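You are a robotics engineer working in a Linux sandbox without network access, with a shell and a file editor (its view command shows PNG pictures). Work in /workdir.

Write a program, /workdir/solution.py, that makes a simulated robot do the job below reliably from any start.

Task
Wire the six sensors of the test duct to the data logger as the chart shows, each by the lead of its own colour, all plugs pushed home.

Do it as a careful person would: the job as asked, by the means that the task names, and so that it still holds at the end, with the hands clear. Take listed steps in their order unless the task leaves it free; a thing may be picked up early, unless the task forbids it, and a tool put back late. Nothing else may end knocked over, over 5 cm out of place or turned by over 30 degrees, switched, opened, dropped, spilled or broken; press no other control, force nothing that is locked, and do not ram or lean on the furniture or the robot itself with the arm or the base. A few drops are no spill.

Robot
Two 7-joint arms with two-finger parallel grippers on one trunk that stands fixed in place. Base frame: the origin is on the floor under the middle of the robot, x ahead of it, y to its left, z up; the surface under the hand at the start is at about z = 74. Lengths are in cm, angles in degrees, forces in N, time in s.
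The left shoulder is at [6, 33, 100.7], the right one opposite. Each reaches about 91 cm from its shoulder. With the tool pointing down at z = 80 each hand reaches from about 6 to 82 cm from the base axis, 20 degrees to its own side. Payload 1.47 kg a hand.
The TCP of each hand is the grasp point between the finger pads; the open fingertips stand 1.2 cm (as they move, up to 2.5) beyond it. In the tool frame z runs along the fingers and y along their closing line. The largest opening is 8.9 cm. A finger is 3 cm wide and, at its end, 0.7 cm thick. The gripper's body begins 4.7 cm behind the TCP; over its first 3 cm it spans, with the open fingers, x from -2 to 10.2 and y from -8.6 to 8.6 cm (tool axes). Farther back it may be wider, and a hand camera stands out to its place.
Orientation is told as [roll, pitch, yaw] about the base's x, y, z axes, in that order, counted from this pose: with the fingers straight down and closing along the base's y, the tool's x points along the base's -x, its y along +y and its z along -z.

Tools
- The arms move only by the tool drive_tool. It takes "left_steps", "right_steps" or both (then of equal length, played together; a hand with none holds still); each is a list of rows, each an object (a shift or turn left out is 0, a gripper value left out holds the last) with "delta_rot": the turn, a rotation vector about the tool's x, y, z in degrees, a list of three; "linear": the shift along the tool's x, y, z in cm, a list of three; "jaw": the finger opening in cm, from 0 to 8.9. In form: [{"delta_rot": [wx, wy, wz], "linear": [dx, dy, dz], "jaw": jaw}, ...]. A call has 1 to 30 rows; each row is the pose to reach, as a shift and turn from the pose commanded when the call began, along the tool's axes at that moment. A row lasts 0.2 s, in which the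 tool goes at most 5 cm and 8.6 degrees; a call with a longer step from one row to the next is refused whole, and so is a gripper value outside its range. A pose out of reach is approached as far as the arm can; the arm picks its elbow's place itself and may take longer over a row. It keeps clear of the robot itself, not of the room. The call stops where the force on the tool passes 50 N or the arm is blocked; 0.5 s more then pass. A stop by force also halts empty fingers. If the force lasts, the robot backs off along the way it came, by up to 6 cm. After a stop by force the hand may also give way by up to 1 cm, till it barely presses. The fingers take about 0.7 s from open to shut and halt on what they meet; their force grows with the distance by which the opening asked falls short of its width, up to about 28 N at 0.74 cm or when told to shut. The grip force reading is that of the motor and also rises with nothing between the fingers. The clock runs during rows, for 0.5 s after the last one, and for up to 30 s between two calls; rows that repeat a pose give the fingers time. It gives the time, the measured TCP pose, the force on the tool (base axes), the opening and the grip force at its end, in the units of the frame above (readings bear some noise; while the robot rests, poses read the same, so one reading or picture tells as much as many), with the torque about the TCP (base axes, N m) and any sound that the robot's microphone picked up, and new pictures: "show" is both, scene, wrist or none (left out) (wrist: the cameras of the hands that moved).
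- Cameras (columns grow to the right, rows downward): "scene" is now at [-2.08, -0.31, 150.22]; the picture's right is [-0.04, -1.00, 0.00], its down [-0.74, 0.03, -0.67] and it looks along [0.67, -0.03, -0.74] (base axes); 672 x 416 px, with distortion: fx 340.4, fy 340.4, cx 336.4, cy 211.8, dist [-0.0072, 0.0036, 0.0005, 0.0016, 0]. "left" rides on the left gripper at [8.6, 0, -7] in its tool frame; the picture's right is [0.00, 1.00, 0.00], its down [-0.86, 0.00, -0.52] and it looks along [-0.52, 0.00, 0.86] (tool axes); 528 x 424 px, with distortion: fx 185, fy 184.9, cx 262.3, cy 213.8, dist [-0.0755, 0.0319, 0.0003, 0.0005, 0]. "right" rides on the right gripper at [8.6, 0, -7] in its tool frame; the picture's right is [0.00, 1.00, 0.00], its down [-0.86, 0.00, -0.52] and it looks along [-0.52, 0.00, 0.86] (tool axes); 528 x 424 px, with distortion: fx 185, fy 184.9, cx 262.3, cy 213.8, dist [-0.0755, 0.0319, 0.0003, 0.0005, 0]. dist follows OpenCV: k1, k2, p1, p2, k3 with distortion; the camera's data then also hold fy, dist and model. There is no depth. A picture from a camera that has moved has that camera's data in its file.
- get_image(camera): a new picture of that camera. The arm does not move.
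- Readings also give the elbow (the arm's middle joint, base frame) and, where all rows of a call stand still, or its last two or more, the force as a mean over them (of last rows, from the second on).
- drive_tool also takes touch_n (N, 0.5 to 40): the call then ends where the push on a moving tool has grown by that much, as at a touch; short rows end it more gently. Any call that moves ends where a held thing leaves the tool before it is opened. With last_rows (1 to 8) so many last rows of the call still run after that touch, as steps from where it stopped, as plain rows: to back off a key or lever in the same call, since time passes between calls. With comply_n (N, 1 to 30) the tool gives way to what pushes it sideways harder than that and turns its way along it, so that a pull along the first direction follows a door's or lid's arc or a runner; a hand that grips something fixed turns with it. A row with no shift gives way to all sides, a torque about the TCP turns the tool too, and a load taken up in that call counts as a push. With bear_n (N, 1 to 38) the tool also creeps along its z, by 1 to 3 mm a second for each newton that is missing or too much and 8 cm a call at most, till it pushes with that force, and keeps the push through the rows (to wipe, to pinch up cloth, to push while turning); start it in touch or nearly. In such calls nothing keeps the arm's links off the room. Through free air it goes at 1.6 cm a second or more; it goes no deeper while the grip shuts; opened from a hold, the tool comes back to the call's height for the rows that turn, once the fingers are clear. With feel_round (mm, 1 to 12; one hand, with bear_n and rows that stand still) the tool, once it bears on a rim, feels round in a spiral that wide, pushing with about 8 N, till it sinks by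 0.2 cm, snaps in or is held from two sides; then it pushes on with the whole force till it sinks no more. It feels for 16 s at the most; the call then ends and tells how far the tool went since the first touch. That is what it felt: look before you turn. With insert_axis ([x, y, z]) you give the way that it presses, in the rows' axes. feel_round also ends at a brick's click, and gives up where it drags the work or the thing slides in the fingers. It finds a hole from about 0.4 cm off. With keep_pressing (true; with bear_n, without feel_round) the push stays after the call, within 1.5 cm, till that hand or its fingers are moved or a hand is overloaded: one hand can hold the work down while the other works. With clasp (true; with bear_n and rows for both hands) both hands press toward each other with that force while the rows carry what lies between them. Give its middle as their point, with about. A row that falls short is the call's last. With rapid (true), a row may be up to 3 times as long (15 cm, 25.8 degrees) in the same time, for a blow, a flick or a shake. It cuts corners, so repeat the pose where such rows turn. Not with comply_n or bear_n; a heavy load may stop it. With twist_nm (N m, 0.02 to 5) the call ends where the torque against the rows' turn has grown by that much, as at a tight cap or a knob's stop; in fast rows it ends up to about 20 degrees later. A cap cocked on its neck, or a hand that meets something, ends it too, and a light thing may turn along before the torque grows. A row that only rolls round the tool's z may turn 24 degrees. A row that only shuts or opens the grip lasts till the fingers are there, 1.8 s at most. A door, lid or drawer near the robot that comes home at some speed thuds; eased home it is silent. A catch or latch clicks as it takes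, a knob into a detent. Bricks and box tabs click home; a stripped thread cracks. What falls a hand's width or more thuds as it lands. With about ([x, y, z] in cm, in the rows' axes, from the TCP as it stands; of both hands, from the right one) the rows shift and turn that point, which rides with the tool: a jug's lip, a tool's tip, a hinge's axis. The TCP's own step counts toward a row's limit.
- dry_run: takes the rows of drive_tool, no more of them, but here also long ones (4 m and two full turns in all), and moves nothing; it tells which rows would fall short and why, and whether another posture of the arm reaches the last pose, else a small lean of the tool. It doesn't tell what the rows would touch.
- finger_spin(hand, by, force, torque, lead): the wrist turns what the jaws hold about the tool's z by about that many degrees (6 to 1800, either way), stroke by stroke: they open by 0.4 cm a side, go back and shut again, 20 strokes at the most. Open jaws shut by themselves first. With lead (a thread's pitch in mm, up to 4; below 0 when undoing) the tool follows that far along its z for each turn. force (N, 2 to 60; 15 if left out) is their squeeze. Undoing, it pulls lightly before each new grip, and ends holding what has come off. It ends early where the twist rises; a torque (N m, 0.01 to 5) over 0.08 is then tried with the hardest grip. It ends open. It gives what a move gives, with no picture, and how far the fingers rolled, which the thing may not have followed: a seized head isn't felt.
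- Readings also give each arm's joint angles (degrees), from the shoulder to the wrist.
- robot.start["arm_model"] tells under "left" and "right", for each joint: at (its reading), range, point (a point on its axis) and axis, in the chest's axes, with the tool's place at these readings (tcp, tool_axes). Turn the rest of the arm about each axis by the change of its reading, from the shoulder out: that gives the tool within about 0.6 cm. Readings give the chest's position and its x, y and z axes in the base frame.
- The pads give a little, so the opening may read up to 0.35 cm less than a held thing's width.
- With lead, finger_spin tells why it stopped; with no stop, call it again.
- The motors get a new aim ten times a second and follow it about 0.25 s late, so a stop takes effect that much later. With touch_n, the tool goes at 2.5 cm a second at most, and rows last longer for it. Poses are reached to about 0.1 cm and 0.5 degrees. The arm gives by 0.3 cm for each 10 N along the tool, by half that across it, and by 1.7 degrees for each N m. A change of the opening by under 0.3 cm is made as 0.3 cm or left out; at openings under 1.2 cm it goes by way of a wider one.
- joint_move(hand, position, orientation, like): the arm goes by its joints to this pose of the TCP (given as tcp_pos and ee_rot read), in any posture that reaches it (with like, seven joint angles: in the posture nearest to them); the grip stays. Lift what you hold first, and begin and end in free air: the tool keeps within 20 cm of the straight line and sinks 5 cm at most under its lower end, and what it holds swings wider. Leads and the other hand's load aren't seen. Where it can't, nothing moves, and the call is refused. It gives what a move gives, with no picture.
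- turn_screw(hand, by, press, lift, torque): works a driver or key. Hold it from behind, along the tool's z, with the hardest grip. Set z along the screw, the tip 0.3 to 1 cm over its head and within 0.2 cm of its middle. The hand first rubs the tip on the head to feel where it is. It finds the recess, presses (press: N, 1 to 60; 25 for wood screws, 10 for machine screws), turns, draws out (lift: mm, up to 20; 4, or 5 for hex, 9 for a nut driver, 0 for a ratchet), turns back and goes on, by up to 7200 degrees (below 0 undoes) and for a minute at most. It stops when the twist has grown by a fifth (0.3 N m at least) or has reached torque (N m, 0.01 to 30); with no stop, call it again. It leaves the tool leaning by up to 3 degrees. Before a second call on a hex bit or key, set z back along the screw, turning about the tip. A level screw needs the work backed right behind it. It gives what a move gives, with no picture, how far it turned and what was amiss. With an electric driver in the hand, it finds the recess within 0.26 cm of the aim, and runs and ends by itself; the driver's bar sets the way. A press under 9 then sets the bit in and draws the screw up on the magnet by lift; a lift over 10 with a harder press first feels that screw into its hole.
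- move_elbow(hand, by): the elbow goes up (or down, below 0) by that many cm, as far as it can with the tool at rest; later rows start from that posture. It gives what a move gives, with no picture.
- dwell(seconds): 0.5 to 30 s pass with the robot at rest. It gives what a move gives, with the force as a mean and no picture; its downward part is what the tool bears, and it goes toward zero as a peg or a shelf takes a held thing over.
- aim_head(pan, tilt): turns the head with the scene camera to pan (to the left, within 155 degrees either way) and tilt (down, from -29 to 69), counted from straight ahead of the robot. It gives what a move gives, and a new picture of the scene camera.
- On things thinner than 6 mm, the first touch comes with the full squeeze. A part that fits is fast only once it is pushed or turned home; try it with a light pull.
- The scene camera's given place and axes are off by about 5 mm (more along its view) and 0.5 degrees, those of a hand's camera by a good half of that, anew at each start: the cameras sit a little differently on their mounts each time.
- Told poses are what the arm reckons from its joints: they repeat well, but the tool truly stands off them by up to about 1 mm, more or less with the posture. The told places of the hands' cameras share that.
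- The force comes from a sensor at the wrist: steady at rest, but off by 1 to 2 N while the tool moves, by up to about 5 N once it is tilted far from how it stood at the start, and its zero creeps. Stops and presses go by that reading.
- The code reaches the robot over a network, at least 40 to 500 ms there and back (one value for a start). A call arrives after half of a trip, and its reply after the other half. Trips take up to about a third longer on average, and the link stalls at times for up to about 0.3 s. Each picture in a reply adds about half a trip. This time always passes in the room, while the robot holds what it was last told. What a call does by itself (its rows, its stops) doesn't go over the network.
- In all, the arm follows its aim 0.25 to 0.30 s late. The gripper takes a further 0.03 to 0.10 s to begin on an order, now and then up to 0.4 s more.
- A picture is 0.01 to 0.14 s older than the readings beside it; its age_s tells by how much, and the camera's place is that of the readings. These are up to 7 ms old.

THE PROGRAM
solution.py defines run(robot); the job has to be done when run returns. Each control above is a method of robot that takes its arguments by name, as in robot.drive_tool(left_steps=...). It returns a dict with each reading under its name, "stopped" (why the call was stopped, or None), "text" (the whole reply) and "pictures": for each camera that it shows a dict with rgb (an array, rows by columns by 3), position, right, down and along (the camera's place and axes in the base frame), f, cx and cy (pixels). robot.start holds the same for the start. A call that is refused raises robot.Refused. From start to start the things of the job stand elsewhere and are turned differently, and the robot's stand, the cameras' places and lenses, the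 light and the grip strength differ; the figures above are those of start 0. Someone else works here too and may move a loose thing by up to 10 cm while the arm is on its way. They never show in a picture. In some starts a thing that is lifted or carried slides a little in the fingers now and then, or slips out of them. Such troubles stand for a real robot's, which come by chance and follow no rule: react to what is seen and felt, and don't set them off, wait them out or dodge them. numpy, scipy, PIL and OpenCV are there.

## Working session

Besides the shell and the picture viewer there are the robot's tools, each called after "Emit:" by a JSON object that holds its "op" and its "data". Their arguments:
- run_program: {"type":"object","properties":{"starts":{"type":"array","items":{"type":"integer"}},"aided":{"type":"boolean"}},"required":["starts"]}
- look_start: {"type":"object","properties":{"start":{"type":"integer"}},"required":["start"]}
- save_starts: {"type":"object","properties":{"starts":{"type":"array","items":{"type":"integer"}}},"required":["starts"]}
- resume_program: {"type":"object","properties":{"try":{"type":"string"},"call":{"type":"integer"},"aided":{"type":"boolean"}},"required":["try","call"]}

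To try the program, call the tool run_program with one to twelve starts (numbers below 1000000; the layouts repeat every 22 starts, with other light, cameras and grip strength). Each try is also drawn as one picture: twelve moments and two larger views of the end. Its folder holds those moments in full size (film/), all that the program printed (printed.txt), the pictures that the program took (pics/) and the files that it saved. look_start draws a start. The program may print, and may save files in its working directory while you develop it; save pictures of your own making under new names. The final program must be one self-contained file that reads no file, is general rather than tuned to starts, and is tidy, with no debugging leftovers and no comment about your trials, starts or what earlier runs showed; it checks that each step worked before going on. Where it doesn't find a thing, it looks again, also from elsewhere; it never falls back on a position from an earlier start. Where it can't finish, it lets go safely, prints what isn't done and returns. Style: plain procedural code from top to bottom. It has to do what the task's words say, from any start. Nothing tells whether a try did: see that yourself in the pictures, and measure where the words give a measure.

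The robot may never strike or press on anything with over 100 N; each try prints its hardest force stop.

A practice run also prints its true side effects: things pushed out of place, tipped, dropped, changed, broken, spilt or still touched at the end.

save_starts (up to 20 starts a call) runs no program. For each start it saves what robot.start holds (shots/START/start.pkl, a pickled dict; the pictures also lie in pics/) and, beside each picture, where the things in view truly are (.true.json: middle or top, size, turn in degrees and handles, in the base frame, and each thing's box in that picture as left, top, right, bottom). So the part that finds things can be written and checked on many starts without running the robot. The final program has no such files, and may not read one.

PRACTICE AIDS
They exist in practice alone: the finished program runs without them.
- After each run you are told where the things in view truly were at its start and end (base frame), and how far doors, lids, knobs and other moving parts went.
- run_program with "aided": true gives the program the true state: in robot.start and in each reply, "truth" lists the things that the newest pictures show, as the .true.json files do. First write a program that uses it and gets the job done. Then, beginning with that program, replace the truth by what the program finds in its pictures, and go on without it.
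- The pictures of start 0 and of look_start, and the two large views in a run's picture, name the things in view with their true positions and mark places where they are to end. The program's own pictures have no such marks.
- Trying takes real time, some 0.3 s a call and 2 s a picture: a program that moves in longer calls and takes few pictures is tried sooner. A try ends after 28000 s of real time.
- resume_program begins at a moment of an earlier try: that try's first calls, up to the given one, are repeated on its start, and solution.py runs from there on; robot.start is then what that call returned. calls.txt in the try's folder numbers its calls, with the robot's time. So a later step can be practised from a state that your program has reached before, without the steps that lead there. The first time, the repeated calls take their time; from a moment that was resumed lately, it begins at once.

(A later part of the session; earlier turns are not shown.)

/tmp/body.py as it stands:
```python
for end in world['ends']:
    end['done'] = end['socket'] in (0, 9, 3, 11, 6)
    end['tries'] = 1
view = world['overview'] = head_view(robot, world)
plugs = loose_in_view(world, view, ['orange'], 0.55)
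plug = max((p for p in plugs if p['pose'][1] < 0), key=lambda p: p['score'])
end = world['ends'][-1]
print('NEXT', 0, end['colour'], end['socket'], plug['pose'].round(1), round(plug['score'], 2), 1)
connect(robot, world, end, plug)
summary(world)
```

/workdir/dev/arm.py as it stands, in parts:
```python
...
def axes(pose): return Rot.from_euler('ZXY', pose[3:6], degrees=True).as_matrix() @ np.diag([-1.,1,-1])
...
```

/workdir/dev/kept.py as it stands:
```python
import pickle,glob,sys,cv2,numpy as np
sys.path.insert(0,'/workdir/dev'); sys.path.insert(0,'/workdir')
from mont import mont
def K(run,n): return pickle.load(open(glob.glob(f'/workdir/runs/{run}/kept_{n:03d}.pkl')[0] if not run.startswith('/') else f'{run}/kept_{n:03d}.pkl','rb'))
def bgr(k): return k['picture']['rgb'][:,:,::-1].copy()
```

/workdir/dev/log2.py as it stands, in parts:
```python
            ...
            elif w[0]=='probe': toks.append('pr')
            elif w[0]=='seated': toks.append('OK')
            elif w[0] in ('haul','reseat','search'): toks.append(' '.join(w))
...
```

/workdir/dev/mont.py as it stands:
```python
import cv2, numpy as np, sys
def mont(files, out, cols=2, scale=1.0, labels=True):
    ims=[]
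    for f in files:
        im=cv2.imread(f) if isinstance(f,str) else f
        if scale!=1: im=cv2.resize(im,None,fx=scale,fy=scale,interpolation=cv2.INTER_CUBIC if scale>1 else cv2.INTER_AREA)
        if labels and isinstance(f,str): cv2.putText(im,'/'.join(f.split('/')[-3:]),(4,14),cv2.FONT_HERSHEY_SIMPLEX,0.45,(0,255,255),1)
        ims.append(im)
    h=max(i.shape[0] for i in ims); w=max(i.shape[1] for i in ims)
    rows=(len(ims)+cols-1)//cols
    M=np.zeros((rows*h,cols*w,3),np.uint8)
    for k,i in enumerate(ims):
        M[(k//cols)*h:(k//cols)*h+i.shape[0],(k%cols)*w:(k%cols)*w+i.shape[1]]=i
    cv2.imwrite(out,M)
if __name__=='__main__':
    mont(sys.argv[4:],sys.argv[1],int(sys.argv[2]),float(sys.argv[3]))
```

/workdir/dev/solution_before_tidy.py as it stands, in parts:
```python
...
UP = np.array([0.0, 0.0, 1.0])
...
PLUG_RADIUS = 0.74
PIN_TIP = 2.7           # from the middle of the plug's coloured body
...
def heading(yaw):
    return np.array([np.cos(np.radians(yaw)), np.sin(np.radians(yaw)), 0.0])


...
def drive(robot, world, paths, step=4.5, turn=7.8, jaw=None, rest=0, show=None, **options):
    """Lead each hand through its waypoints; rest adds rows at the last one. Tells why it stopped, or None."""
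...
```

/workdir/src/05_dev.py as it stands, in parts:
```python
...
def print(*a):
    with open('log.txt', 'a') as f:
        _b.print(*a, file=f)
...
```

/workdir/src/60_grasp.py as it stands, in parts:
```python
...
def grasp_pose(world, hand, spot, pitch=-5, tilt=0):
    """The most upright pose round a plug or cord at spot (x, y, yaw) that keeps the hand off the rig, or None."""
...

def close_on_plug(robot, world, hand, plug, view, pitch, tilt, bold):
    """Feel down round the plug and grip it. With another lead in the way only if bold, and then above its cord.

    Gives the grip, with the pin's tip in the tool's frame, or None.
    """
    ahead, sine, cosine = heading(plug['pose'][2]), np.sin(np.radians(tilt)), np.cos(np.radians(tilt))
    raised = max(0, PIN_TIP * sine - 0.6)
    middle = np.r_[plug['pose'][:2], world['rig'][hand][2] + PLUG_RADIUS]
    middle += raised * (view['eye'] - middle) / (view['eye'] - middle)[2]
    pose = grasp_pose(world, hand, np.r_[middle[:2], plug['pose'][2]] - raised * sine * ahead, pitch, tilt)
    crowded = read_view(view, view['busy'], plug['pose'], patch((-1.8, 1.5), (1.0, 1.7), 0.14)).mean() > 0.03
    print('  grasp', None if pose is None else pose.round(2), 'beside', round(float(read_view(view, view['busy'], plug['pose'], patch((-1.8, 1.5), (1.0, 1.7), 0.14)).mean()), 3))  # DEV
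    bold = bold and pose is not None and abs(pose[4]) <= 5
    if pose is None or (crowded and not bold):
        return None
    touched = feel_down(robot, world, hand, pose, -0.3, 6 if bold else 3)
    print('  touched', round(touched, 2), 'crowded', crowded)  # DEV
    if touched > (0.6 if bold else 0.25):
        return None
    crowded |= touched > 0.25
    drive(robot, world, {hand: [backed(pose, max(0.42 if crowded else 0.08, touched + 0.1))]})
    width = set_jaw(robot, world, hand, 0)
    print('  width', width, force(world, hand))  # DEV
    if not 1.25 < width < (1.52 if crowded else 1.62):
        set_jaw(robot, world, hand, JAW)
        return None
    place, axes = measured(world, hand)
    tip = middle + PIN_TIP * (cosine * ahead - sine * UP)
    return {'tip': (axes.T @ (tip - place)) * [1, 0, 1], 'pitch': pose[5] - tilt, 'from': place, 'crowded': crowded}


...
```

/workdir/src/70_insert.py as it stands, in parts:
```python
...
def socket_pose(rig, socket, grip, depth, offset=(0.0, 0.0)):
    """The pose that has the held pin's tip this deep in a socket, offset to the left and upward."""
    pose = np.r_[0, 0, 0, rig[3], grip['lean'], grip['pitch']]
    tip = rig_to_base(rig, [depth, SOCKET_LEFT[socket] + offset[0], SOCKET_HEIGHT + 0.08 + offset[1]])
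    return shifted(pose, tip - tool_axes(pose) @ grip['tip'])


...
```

```bash
cd /workdir && grep -v "^    " runs/027_start129/log.txt | cut -c1-170
```

```text
  [pic 0 scene]
NEXT 0 orange 13 [ 52.5 -26.6 -52.5] 0.94 1
  [pic 1 right]
  locate orange [([52.12, -26.18, -46.0], np.float64(1.44))]
  [pic 2 right]
  locate orange [([52.02, -26.3, -32.5], np.float64(1.46))]
  [pic 3 right]
  locate orange [([52.28, -25.92, -62.5], np.float64(1.48))]
  tilt 25.3
  [pic 4 right]
  locate orange [([52.56, -26.52, -47.5], np.float64(1.28))]
  grasp [ 52.51 -26.51  76.86 -47.5    0.    20.31] beside 0.01
  touched 0.0 crowded False
  width 1.41 [ 0.2 -0.2  0.2]
  [pic 5 right]
  face 0.8 [-0.3 -0.1 -0.1] True
  probe [0. 0.] 0.02 [-18.   -1.5   4.8]
  probe [0.   0.36] 0.45 [-7.7  1.   1.5]
  push [ -1.61 -38.77   7.09] [-18.3   0.7   4.8] False
  push [ -1.6  -38.77   7.1 ] [-23.2   0.2   6.7] False
  push [ -1.58 -38.76   7.12] [-31.1  -0.9   9.5] False
  rest [ 54.4 -49.1 -75.2] 0.0
  posture right [-100.1, 58.3, 105.7, 98.7, -55.9, 98.6, -99.6] None
  [pic 6 right]
  check orange 13 -0.25 0.27
  [pic 7 right]
  check orange 13 -0.25 0.26
```

```bash
cd /workdir && python3 - <<'EOF'
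def sub(path, old, new):
    s = open(path).read()
    assert s.count(old) == 1, (path, old, s.count(old))
    open(path, 'w').write(s.replace(old, new))
G='src/60_grasp.py'
sub(G, '''def close_on_plug(robot, world, hand, plug, view, pitch, tilt, bold):
''', '''def plug_axis(rig, view, plug, tilt):
    """The middle and the direction of a plug with this tilt, which raises it and makes it seem further ahead."""
    ahead, sine = heading(plug['pose'][2]), np.sin(np.radians(tilt))
    middle = np.r_[plug['pose'][:2], rig[2] + PLUG_RADIUS] - 1.4 * sine * ahead
    sight = view['eye'] - middle
    return middle + max(0, PIN_TIP * sine - 0.6) * sight / sight[2], np.cos(np.radians(tilt)) * ahead - sine * UP


def close_on_plug(robot, world, hand, plug, view, pitch, tilt, bold):
''')
sub(G, '''    ahead, sine, cosine = heading(plug['pose'][2]), np.sin(np.radians(tilt)), np.cos(np.radians(tilt))
    raised = max(0, PIN_TIP * sine - 0.6)
    middle = np.r_[plug['pose'][:2], world['rig'][hand][2] + PLUG_RADIUS]
    middle += raised * (view['eye'] - middle) / (view['eye'] - middle)[2]
    pose = grasp_pose(world, hand, np.r_[middle[:2], plug['pose'][2]] - raised * sine * ahead, pitch, tilt)
''', '''    middle, axis = plug_axis(world['rig'][hand], view, plug, tilt)
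    under = middle + (middle[2] - world['rig'][hand][2] - PLUG_RADIUS) * axis[2] * axis
    pose = grasp_pose(world, hand, np.r_[under[:2], plug['pose'][2]], pitch, tilt)
''')
sub(G, '''    tip = middle + PIN_TIP * (cosine * ahead - sine * UP)
    return {'tip': (axes.T @ (tip - place)) * [1, 0, 1], 'pitch': pose[5] - tilt, 'from': place, 'crowded': crowded}
''', '''    tip = axes.T @ (middle + PIN_TIP * axis - place)
    return {'tip': tip * [1, 0, 1], 'pitch': pose[5] - tilt, 'from': place, 'crowded': crowded}
''')
EOF
python3 dev/mkworld.py 023_start129 12 /tmp/body.py; python3 - <<'EOF'
import sys,glob; sys.path.insert(0,'/workdir/dev')
from kept import K, bgr
from mont import mont
import cv2
mont([bgr(K('027_start129',i))[60:340,124:404] for i in (4,5,6)]+[cv2.resize(cv2.imread(sorted(glob.glob('/workdir/runs/027_start129/film/*'))[-1])[120:290,300:560],None,fx=1.6,fy=1.6)],'/tmp/a.png',4)
EOF
```

```text
(no output)
```

View /tmp/a.png

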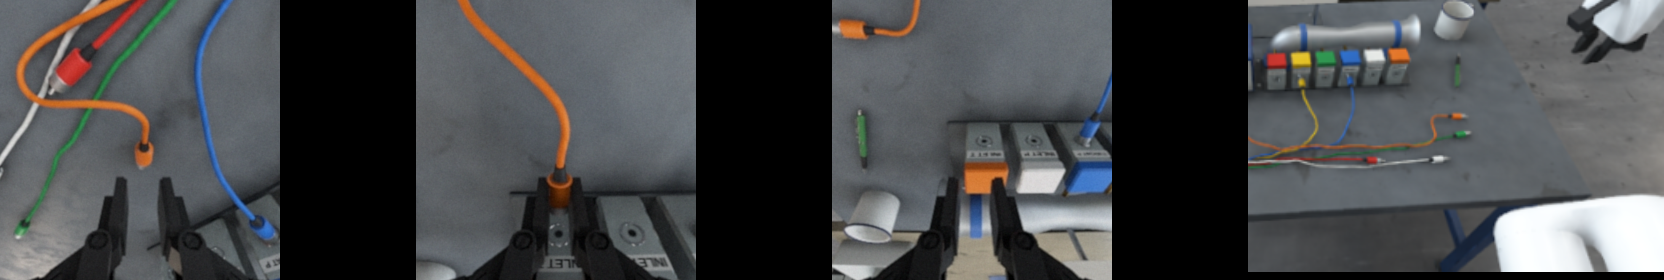

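Emit:
{"op": "resume_program", "data": {"try": "022_start129", "call": 145, "aided": true}}

```text
start 129: the program ran to its end; ended at 284 s after 23 calls; force stops 0; side effects: none; picture: runs/028_start129/film.png
truly, at the start (base frame, cm): red lead middle [41.7, 10.5, 74.4]; red plug middle [36.8, 45.7, 74.7], turned -171.0 degrees; red plug middle [45.7, -24.7, 74.7], turned 1.0 degrees; yellow lead middle [57.4, 6.8, 74.3]; yellow plug middle [56.9, 43.3, 74.7], turned -179.0 degrees; yellow plug middle [58.0, -29.8, 74.7], turned 1.0 degrees; green lead middle [43.2, -9.6, 74.3]; green plug middle [31.1, 25.3, 74.5], turned 22.0 degrees; green plug middle [49.0, -46.4, 74.7], turned -173.0 degrees; blue lead middle [60.0, -0.1, 74.3]; blue plug middle [59.7, 35.7, 74.7], turned 0.0 degrees; blue plug middle [60.3, -35.9, 74.7], turned -6.0 degrees; white lead middle [44.3, -3.5, 74.4]; white plug middle [42.1, 32.3, 74.7], turned 17.0 degrees; white plug middle [42.5, -39.8, 74.7], turned -179.0 degrees; orange lead middle [53.1, 13.7, 74.3]
truly, at the end (base frame, cm): red lead middle [41.3, 10.4, 74.4]; red plug middle [36.3, 45.6, 74.7], turned 9.0 degrees; red plug middle [43.1, -24.9, 74.7], turned 172.0 degrees; yellow lead middle [50.7, 9.0, 75.6]; yellow plug middle [64.5, 34.3, 79.0], turned -89.0 degrees; yellow plug middle [64.4, -10.0, 79.0], turned 104.0 degrees; green lead middle [44.8, -10.0, 74.4]; green plug middle [40.7, 27.0, 74.7], turned 13.0 degrees; green plug middle [49.1, -47.2, 74.7], turned -173.0 degrees; blue lead middle [50.3, 0.4, 75.8]; blue plug middle [64.5, 21.7, 79.0], turned -87.0 degrees; blue plug middle [64.4, -22.0, 79.0], turned 88.0 degrees; white lead middle [43.2, -3.3, 74.4];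 white plug middle [42.0, 33.1, 74.7], turned 8.0 degrees; white plug middle [42.5, -39.8, 74.7], turned -179.0 degrees; orange lead middle [51.4, -15.8, 75.9]
DONE 6 tries 13 gaps [None, None, None, None, None, None, None, None, None, None, None, None]
```

```bash
cd /workdir && grep -v "^    " runs/028_start129/log.txt | grep -v "pic\|locate" | cut -c1-170
```

```text
NEXT 0 orange 13 [ 52.5 -26.6 -52.5] 0.94 1
  tilt 24.1
  grasp [ 52.19 -26.05  76.84 -47.5    0.    19.15] beside 0.008
  touched 0.01 crowded False
  width 1.41 [0.2 0.3 0.3]
  face 0.65 [2.9 1.7 0.6] True
  probe [0. 0.] 0.24 [-10.5   1.6   6. ]
  push [ -1.65 -38.77   6.89] [-11.6   2.2   5.7] True
  seated right 13 [1.3  0.12 0.12]
  posture right [-100.0, 58.3, 105.8, 98.6, -55.9, 98.7, -99.5] None
```

```bash
cd /workdir && sed -i 's/- 1.4 \* sine \* ahead/- 2.2 * max(0, sine) * ahead/' src/60_grasp.py && grep -n "2.2 \* max" src/60_grasp.py && cat src/90_run.py > /tmp/stress.py && cat >> /tmp/stress.py <<'EOF'


_find_hole = find_hole
_failed = set()


def find_hole(robot, world, hand, socket, grip):
    if socket not in _failed:
        _failed.add(socket)
        drive(robot, world, {hand: [socket_pose(world['rig'][hand], socket, grip, -0.3)]}, step=0.5)
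        print('  sabotage')
        return False
    return _find_hole(robot, world, hand, socket, grip)
EOF
python3 dev/build.py /tmp/stress.py && sed -i "s/elif w\[0\]=='seated'/elif w[0]=='tilt': toks.append('T'+w[1])\n            elif w[0]=='rest': toks.append('R'+w[-1])\n            elif w[0]=='seated'/" dev/log2.py; rm -f runs/015_start*/kept_*.pkl
```

```text
229:    middle = np.r_[plug['pose'][:2], rig[2] + PLUG_RADIUS] - 2.2 * max(0, sine) * ahead
```

Emit:
{"op": "run_program", "data": {"starts": [19,6,12,2], "aided": true}}

```text
start 19: the program ran to its end; ended at 1644 s after 859 calls; force stops 0; side effects: none; picture: runs/029_start19/film.png
truly, at the start (base frame, cm): red lead middle [41.7, 10.5, 74.4]; red plug middle [36.8, 45.7, 74.7], turned -171.0 degrees; red plug middle [45.7, -24.7, 74.7], turned 1.0 degrees; yellow lead middle [57.4, 6.8, 74.3]; yellow plug middle [56.9, 43.3, 74.7], turned -179.0 degrees; yellow plug middle [58.0, -29.8, 74.7], turned 1.0 degrees; green lead middle [43.2, -9.6, 74.3]; green plug middle [31.1, 25.3, 74.5], turned 22.0 degrees; green plug middle [49.0, -46.4, 74.7], turned -173.0 degrees; blue lead middle [60.0, -0.1, 74.3]; blue plug middle [59.7, 35.7, 74.7], turned 0.0 degrees; blue plug middle [60.3, -35.9, 74.7], turned -6.0 degrees; white lead middle [44.3, -3.5, 74.4]; white plug middle [42.1, 32.3, 74.7], turned 17.0 degrees; white plug middle [42.5, -39.8, 74.7], turned -179.0 degrees; orange lead middle [53.1, 13.7, 74.3]
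truly, at the end (base frame, cm): red lead middle [49.5, 4.9, 76.0]; red plug middle [64.4, 25.8, 78.9], turned 87.0 degrees; red plug middle [64.4, -4.0, 79.0], turned 93.0 degrees; yellow lead middle [49.9, 10.4, 75.6]; yellow plug middle [64.5, 34.3, 79.0], turned -88.0 degrees; yellow plug middle [64.5, -10.0, 79.0], turned -92.0 degrees; green lead middle [47.4, -3.8, 75.9]; green plug middle [64.5, 13.3, 79.0], turned 90.0 degrees; green plug middle [64.4, -16.0, 79.0], turned 95.0 degrees; blue lead middle [49.8, -2.0, 75.6]; blue plug middle [64.5, 21.7, 79.0], turned -85.0 degrees; blue plug middle [64.5, -22.0, 79.0], turned 94.0 degrees; white lead middle [49.6, -6.6, 76.0]; white plug middle [64.5, 4.9, 79.0], turned -89.0 degrees; white plug middle [64.4, -28.0, 79.0], turned -95.0 degrees; orange lead middle [48.7, -11.7, 75.8]
DONE 12 tries 27 gaps [0.05, -0.05, -0.05, -0.05, -0.1, -0.0, 0.05, -0.1, 0.05, 0.05, 0.1, -0.1]

start 6: the program ran to its end; ended at 1708 s after 890 calls; force stops 0; side effects: none; picture: runs/029_start6/film.png
truly, at the start (base frame, cm): red lead middle [43.9, 8.8, 74.3]; red plug middle [49.6, 44.0, 74.7], turned 173.0 degrees; red plug middle [38.3, -26.4, 74.7], turned -9.0 degrees; yellow lead middle [58.7, 0.1, 74.3]; yellow plug middle [57.7, 36.6, 74.7], turned -178.0 degrees; yellow plug middle [59.7, -36.5, 74.7], turned 1.0 degrees; green lead middle [32.7, -9.6, 74.3]; green plug middle [31.7, 27.8, 74.7], turned -178.0 degrees; green plug middle [33.8, -46.9, 74.7], turned 1.0 degrees; blue lead middle [46.8, -9.1, 74.5]; blue plug middle [41.1, 25.7, 74.7], turned -172.0 degrees; blue plug middle [50.3, -44.3, 74.7], turned 6.0 degrees; white lead middle [46.2, 6.7, 74.4]; white plug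 middle [44.8, 42.9, 74.7], turned 172.0 degrees; white plug middle [45.5, -29.5, 74.7], turned -14.0 degrees; orange lead middle [46.7, -2.5, 74.4]
truly, at the end (base frame, cm): red lead middle [47.6, 11.8, 75.8]; red plug middle [59.4, 25.9, 79.0], turned -91.0 degrees; red plug middle [59.4, -4.0, 79.0], turned -90.0 degrees; yellow lead middle [45.8, 8.3, 75.8]; yellow plug middle [59.4, 34.3, 78.9], turned -83.0 degrees; yellow plug middle [59.5, -10.0, 79.0], turned -90.0 degrees; green lead middle [41.2, -2.8, 75.8]; green plug middle [59.4, 13.3, 79.0], turned 86.0 degrees; green plug middle [59.3, -16.0, 79.0], turned 94.0 degrees; blue lead middle [45.3, -0.1, 75.8]; blue plug middle [59.4, 21.7, 79.0], turned -88.0 degrees; blue plug middle [59.5, -22.0, 79.0], turned -92.0 degrees; white lead middle [44.9, -6.5, 76.1]; white plug middle [59.3, 4.9, 79.0], turned -90.0 degrees; white plug middle [59.4, -28.0, 78.9], turned -96.0 degrees; orange lead middle [44.9, -10.8, 75.6]
DONE 12 tries 25 gaps [0.05, -0.05, 0.2, -0.1, 0.1, 0.05, 0.1, -0.1, 0.15, 0.05, 0.05, -0.0]

start 12: the program ran to its end; ended at 1530 s after 749 calls; force stops 0; side effects: none; picture: runs/029_start12/film.png
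truly, at the start (base frame, cm): red lead middle [52.0, 2.7, 74.3]; red plug middle [49.0, 37.9, 74.7], turned -178.0 degrees; red plug middle [55.3, -32.5, 74.7], turned 2.0 degrees; yellow lead middle [57.7, -12.7, 74.3]; yellow plug middle [55.8, 23.8, 74.7], turned -177.0 degrees; yellow plug middle [59.6, -49.3, 74.7], turned 3.0 degrees; green lead middle [44.3, -17.5, 74.5]; green plug middle [42.2, 17.6, 74.7], turned -154.0 degrees; green plug middle [40.6, -53.1, 74.7], turned 9.0 degrees; blue lead middle [52.0, -3.3, 74.5]; blue plug middle [47.8, 31.8, 74.7], turned -178.0 degrees; blue plug middle [54.4, -38.6, 74.7], turned 4.0 degrees; white lead middle [38.2, -2.4, 74.4]; white plug middle [39.7, 33.8, 74.7], turned -14.0 degrees; white plug middle [43.1, -38.4, 74.7], turned -158.0 degrees; orange lead middle [48.0, -11.6, 74.3]
truly, at the end (base frame, cm): red lead middle [50.9, 4.2, 76.1]; red plug middle [59.5, 15.9, 79.0], turned -90.0 degrees; red plug middle [59.5, -14.0, 79.0], turned -90.0 degrees; yellow lead middle [44.2, 4.0, 75.9]; yellow plug middle [59.4, 24.3, 79.0], turned -90.0 degrees; yellow plug middle [59.4, -20.0, 79.0], turned -86.0 degrees; green lead middle [44.7, -14.9, 76.0]; green plug middle [59.3, 3.3, 79.0], turned -92.0 degrees; green plug middle [59.5, -26.0, 79.0], turned -89.0 degrees; blue lead middle [44.6, -10.7, 75.9]; blue plug middle [59.4, 11.7, 79.0], turned 88.0 degrees; blue plug middle [59.3, -32.0, 79.0], turned -91.0 degrees; white lead middle [42.6, -17.6, 75.9]; white plug middle [59.4, -5.1, 79.0], turned -90.0 degrees; white plug middle [59.4, -38.0, 78.9], turned -95.0 degrees; orange lead middle [44.6, -21.2, 75.6]
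DONE 12 tries 25 gaps [-0.05, -0.05, -0.0, -0.05, -0.0, -0.0, -0.0, 0.1, -0.05, 0.15, 0.1, 0.05]

start 2: the program ran to its end; ended at 1437 s after 748 calls; force stops 0; side effects: none; picture: runs/029_start2/film.png
truly, at the start (base frame, cm): red lead middle [48.3, 2.9, 74.3]; red plug middle [46.5, 38.7, 74.7], turned -177.0 degrees; red plug middle [50.2, -32.8, 74.7], turned 3.0 degrees; yellow lead middle [61.0, 3.6, 74.4]; yellow plug middle [54.3, 38.9, 74.7], turned 10.0 degrees; yellow plug middle [68.2, -31.7, 74.7], turned -178.0 degrees; green lead middle [41.0, -7.1, 74.3]; green plug middle [42.1, 30.3, 74.7], turned 178.0 degrees; green plug middle [39.9, -44.5, 74.7], turned -2.0 degrees; blue lead middle [67.4, -6.6, 74.4]; blue plug middle [68.5, 28.8, 74.7], turned -2.0 degrees; blue plug middle [64.6, -41.7, 74.7], turned -175.0 degrees; white lead middle [50.4, -7.2, 74.3]; white plug middle [54.8, 28.3, 74.7], turned 157.0 degrees; white plug middle [52.2, -43.7, 74.7], turned 4.0 degrees; orange lead middle [60.9, -7.9, 74.3]
truly, at the end (base frame, cm): red lead middle [52.8, 7.6, 75.8]; red plug middle [69.4, 20.9, 78.9], turned -82.0 degrees; red plug middle [69.4, -9.0, 79.0], turned -92.0 degrees; yellow lead middle [54.8, 4.6, 75.8]; yellow plug middle [69.5, 29.3, 79.0], turned -87.0 degrees; yellow plug middle [69.4, -15.0, 79.0], turned -90.0 degrees; green lead middle [51.1, -8.2, 76.2]; green plug middle [69.5, 8.3, 79.0], turned 91.0 degrees; green plug middle [69.4, -21.0, 79.0], turned 95.0 degrees; blue lead middle [54.7, -2.8, 76.0]; blue plug middle [69.5, 16.7, 79.0], turned -88.0 degrees; blue plug middle [69.4, -27.0, 79.0], turned -93.0 degrees; white lead middle [54.9, -10.4, 76.0]; white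 plug middle [69.4, -0.1, 79.0], turned 86.0 degrees; white plug middle [69.4, -33.0, 78.9], turned 94.0 degrees; orange lead middle [54.8, -15.1, 76.0]
DONE 12 tries 26 gaps [0.1, -0.05, -0.0, -0.05, -0.1, -0.0, -0.0, -0.1, 0.2, 0.05, -0.1, -0.1]
```

```bash
cd /workdir && python3 dev/log2.py 029_start{19,6,12,2} | sed 's/^  [0-9]* //' | tr '\n' '|' | sed 's/029_/\n\n029_/g'
```

```text
029_start19|greenedge #11: tow p0.11/0.32|blue11 #13: G R0.0|blue3 #19: G STOP(the held thing left the too) R0.006|yellow9 #25: G R0.021|orange6 #31: G R0.004|blue3 #37: T-3.5 G R0.002|yellow0 #45: G R0.008|blue11 #51: T-3.4 G pr OK|orange13 #57: G.46 tow p0.01/0.32 G R0.0|orange13 #65: T-3.4 G pr OK|white12 #71: G R0.0|white12 #77: T5.3 G pr OK|white7 #83: G.26 tow44.2 p0.41/0.49 G.61 tug p0.97/0 nudge nudge tow p0.82/0 G.63 t1.46 tug p0.78/0 nudge nudge tow p0.86/0|green5 #90: G.25 tow p0.85/0 tug p1.43/0 nudge nudge G.25 tow p0.84/0 tug p1.45/0 nudge nudge G.25 t1.38 tow p0.84/0 tug p1.45/0 nudge nudge|orange6 #97: T-3.5 G.14 tow51.4 p0.5/0.4 T-2.3 G pr OK|red2 #107: G R0.0|red2 #113: T-4.1 G pr OK|red8 #119: G.12 tow p0.73/0 tug p0.4/1.4 G R0.07|yellow9 #127: T-1.7 G.12 tow p0.02/0.4 T-3.4 G pr OK|yellow0 #137: T-4.1 G pr OK|white7 #143: T-0.0 G.53 tow48.3 p0.48/0.13 tug p0.07/1.4 T-3.5 G R0.013|green10 #155: G R0.0|green10 #161: T-3.4 G pr OK|red8 #167: T2.2 G pr OK|blue3 #173: T-4.1 G t1.06 tow53.6 p0.06/0.36 T-3.5 G pr OK|green5 #183: T-4.1 G.42 tow43.2 p0.06/0.72 T-5.3 G.14 tug48.5 p0.48/1.44 T-4.1 G.26 t0.45 R0.0|green5 #199: T-1.7 G pr OK|white7 #205: T-3.5 G pr OK|

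029_start6|yellow9 #11: rake rake rake rake rake tow p0.02/0.4|yellow0 #18: rake G R0.0|red2 #25: G.24 tow49. p0.08/0.6 G R0.01|white12 #33: G.12 tow p0.48/0.28 G.12 tug p0.06/1.36 G R0.01|orange13 #43: G.11 tow p0.45/0.4 G.14 tug p0.51/1.4 G R0.002|orange6 #53: G.29 tow45.1 p0.5/0.4 G.26 nudge nudge G.35 t0.83 tow47.2 p0.51/0.4 G.30 t0.8 tug48.4 p0.47/1.44 G R0.0|blue3 #67: G.11 tug p0.3/1.4 G R0.006|yellow9 #75: T-3.4 G R0.064|blue11 #83: G R0.01|yellow0 #89: T-2.2 G pr OK|orange6 #95: T-2.3 G.14 tow43.4 p0.8/0 tug51.8 p0.06/1.4 T-0.0 G pr OK|orange13 #105: T-1.7 G pr OK|white12 #111: T-3.5 G pr OK|white7 #117: G.03 tow45.7 p0.46/0.32 G R0.012|green5 #125: G R0.068|green5 #131: T-2.3 G.24 tow42. p0.08/0.4 T-0.6 G.15 nudge T-1.7 G.26 t0.26 pr OK|green10 #145: G R0.0|green10 #151: T-3.4 G pr OK|blue3 #157: T-4.0 G.09 tow39.4 p0.06/0.4 T-4.0 G.19 tug43.8 p0.07/1.48 T-1.7 G pr OK|white7 #171: T-3.4 G.07 tow44.2 p0.06/0.36 T-3.4 G.03 tug44.5 p0.47/1.48 T-4.0 G.28 t0.47 pr OK|blue11 #185: T-4.0 G pr OK|red8 #191: G.07 tow p0.04/0.36 G.26 nudge G R0.001|red8 #201: T3.2 G pr OK|red2 #207: T-2.2 G pr OK|yellow9 #213: T-0.0 G.09 tow p0.03/0.36 T-2.2 G.07 tug p0.45/1.36 T-0.0 G pr OK|

029_start12|yellow0 #11: rake G R0.004|yellow9 #18: tow p0.0/0.41 G.29 rake G.36 t0.42 R0.014|red8 #27: G.17 tow p0.05/0.54 G.28 rake G.19 t0.4 R0.037|blue11 #37: G R0.004|orange13 #43: G w1.5 R0.0|blue3 #49: G.26 tow49.3 p0.06/0.41 G.26 tug44. p0.3/1.39 G R0.016|red2 #59: G R0.008|orange6 #65: G R0.054|white12 #71: G R0.02|orange6 #77: T2.2 G.06 tow45.7 p0.06/0.31 T1.6 G pr OK|green5 #87: G.35 nudge G.46 nudge nudge G.48 t0.46 R0.008|green5 #97: T3.8 G pr OK|green10 #103: G R0.062|orange13 #109: T-1.7 G pr OK|white12 #115: T-4.0 G.02 pr OK|white7 #121: G R0.006|white7 #127: T0.0 G pr OK|green10 #133: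 T-3.4 G w1.5 pr OK|blue3 #139: T-2.3 G.24 tow41.3 p0.06/0.41 T-1.7 G.15 tug36.2 p0.08/1.39 T-4.0 G pr OK|blue11 #153: T-5.8 G.32 tow p0.45/0.41 T-4.1 G pr OK|red8 #163: T-5.2 G.53 tow p0.45/0.41 T3.3 G.24 nudge T2.2 G.09 t0.4 pr R0.0|red8 #179: T-4.0 G w1.5 pr OK|red2 #185: T-3.4 G pr OK|yellow9 #191: T-0.6 G pr OK|yellow0 #197: T-1.7 G pr OK|

029_start2|greenedge #11: tow p0.01/0.36|blue3 #13: rake G.32 tow p0.1/0.39 G.33 t0.52 R0.0|yellow9 #22: rake G.26 tow p0.45/0.33 G R0.007|blue11 #31: G R0.059|orange6 #37: G R0.062|yellow0 #43: G R0.0|orange13 #49: G R0.0|white12 #55: G R0.003|yellow0 #61: T-4.0 G pr OK|blue3 #67: T-4.0 G pr OK|white12 #73: T-4.0 G pr OK|white7 #79: G R0.057|white7 #85: T10.2 G pr R0.084|orange13 #93: T-5.1 G pr OK|green10 #99: G R0.008|yellow9 #105: T-0.0 G.15 tow p0.46/0.0 nudge T-4.0 G.37 tow p0.44/0.27 T-3.4 G.48 t0.33 pr OK|blue11 #119: T3.7 G.19 tow p0.04/0.39 T-6.3 G.35 tug p0.03/1.41 T-7.6 G.07 pr pr OK|white7 #133: T-4.0 G.16 tow56.8 p0.13/0.36 T-3.4 G pr OK|red2 #143: G R0.0|red2 #149: T-3.5 G pr OK|red8 #155: G.15 tow p0.06/0.39 G.10 tug p0.46/1.41 G R0.072|red8 #165: T-1.7 G pr OK|green10 #171: T-5.8 G pr OK|green5 #177: G R0.004|green5 #183: T1.6 G STOP(the held thing left the too) R0.009|green5 #191: T2.2 G pr OK|orange6 #197: T-1.7 G.20 tow44.7 p0.08/0.6 T-3.4 G pr OK|
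```

```bash
cd /workdir && python3 - <<'EOF'
import sys,re,glob; sys.path.insert(0,'/workdir/dev')
from kept import K, bgr
from mont import mont
import numpy as np, cv2
rows=[]
for run in ('029_start19','029_start6','029_start12','029_start2'):
    L=[l for l in open(f'runs/{run}/log.txt').read().split('\n') if not l.startswith('    ')]
    colour=None
    for i,l in enumerate(L):
        if l.startswith('NEXT'): colour=l.split()[2]
        if l.startswith('  tilt'):
            n=int(L[i-2].split()[1]); k=K(run,n)
            place=k['picture']['tool'][0]
            c=[t for t in k['reply']['truth'] if t['name']==colour+' plug' and abs(np.linalg.norm(np.array(t['centre'][:2])-place[:2])-10)<2]
            if c: rows.append((run,n,colour,float(l.split()[1]),90-c[0]['tilt'],c[0]['centre'][2]))
m=np.array([r[3:5] for r in rows]); print(len(m), np.percentile(m[:,0]-m[:,1],[0,5,25,50,75,95,100]))
for r in rows:
    if abs(r[3]+3)>3 or abs(r[4])>2: print(r)
t=open('runs/029_start2/log.txt').read()
a=t.index('[pic 85 '); b=t.index('[pic 92 ')
print('\n'.join(l[:150] for l in t[a:b].split('\n') if not l.startswith('    ')))
mont([bgr(K('029_start2',i))[60:340,124:404] for i in (86,87,88,89)],'/tmp/a.png',4)
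EOF
```

```text
70 [-7.6   -5.575 -4.    -3.5   -2.8   -1.09   1.   ]
('029_start19', 79, 'white', 5.3, 8, 74.8)
('029_start19', 169, 'red', 2.2, 5, 74.8)
('029_start6', 137, 'green', -0.6, 3, 74.8)
('029_start6', 203, 'red', 3.2, 4, 74.8)
('029_start12', 99, 'green', 3.8, 7, 74.8)
('029_start12', 129, 'white', 0.0, 5, 74.8)
('029_start12', 169, 'red', 3.3, 8, 74.8)
('029_start12', 173, 'red', 2.2, 6, 74.8)
('029_start2', 87, 'white', 10.2, 14, 74.9)
('029_start2', 121, 'blue', 3.7, 7, 74.8)
('029_start2', 125, 'blue', -6.3, 0, 74.7)
('029_start2', 129, 'blue', -7.6, 0, 74.7)
('029_start2', 185, 'green', 1.6, 6, 74.8)
('029_start2', 193, 'green', 2.2, 5, 74.8)
[pic 85 left]
  locate white [([59.42, 24.66, 72.0], np.float64(1.79))]
  [pic 86 left]
  locate white [([59.64, 24.58, 78.5], np.float64(1.81))]
  [pic 87 left]
  locate white [([59.22, 24.7, 68.5], np.float64(1.79))]
  tilt 10.2
  [pic 88 left]
  locate white [([59.56, 24.96, 73.5], np.float64(1.77))]
  grasp [59.46 24.61 76.63 73.5   0.    5.24] beside 0.0
  touched 0.12 crowded False
  width 1.47 [ 0.  -0.2  0.3]
  [pic 89 left]
  face 0.36 [ 0.3 -0.9 -1.9] True
  probe [-0.01  0.  ] 0.3 [-10.    3.2  -2.4]
  push [-2.2  -0.04  7.04] [-19.6   6.6  -0.2] False
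  push [-2.14 -0.03  7.04] [-24.9   8.7   0.3] False
  push [-1.88 -0.03  7.01] [-24.9   9.1  -0.3] False
  push [-1.87 -0.04  7.01] [-31.2  11.6   1.4] False
  rest [59.6 15.6 75. ] 0.084
  [pic 90 left]
  check white 7 -0.35 0.29
  [pic 91 left]
  check white 7 -0.3 0.27
  
```

View /tmp/a.png

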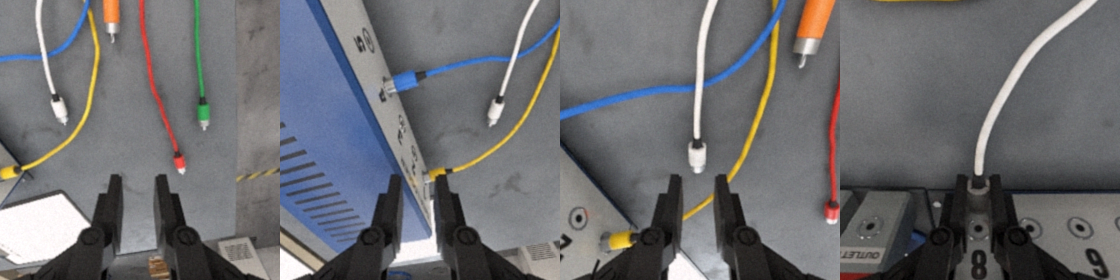

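```bash
cd /workdir && python3 - <<'EOF'
import sys,re,glob; sys.path.insert(0,'/workdir/dev')
from kept import K, bgr
import numpy as np
for run,n,c in (('029_start2',89,'white'),('029_start2',142,'white')):
    k=K(run,n); place,axes=k['picture']['tool']
    print([(t['tilt'],(axes.T@(np.array(t['centre'])-place)).round(2),t['foot_top_z']) for t in k['reply']['truth'] if t['name']==c+' plug' and np.linalg.norm(np.array(t['centre'])-place)<4])
t=open('runs/029_start2/log.txt').read()
a=t.index('[pic 89 '); b=t.index('  rest',a)
print('\n'.join(l[:140] for l in t[a:b].split('\n')))
for l in t.split('\n'):
    if l.startswith('  push'): print(l.split('] [')[1], end='; ')
    if l.startswith('  seated'): print(l)
t=open('runs/029_start12/log.txt').read()
a=t.index('[pic 175 '); b=t.index('  rest',a)
print('\n'.join(l[:140] for l in t[a:b].split('\n') if not l.startswith('    ')))
EOF
```

```text
[(87, array([-0.49,  0.15,  1.92]), [78.3, 80.3])]Traceback (most recent call last):
  File "<stdin>", line 5, in <module>
KeyError: 'tool'
```

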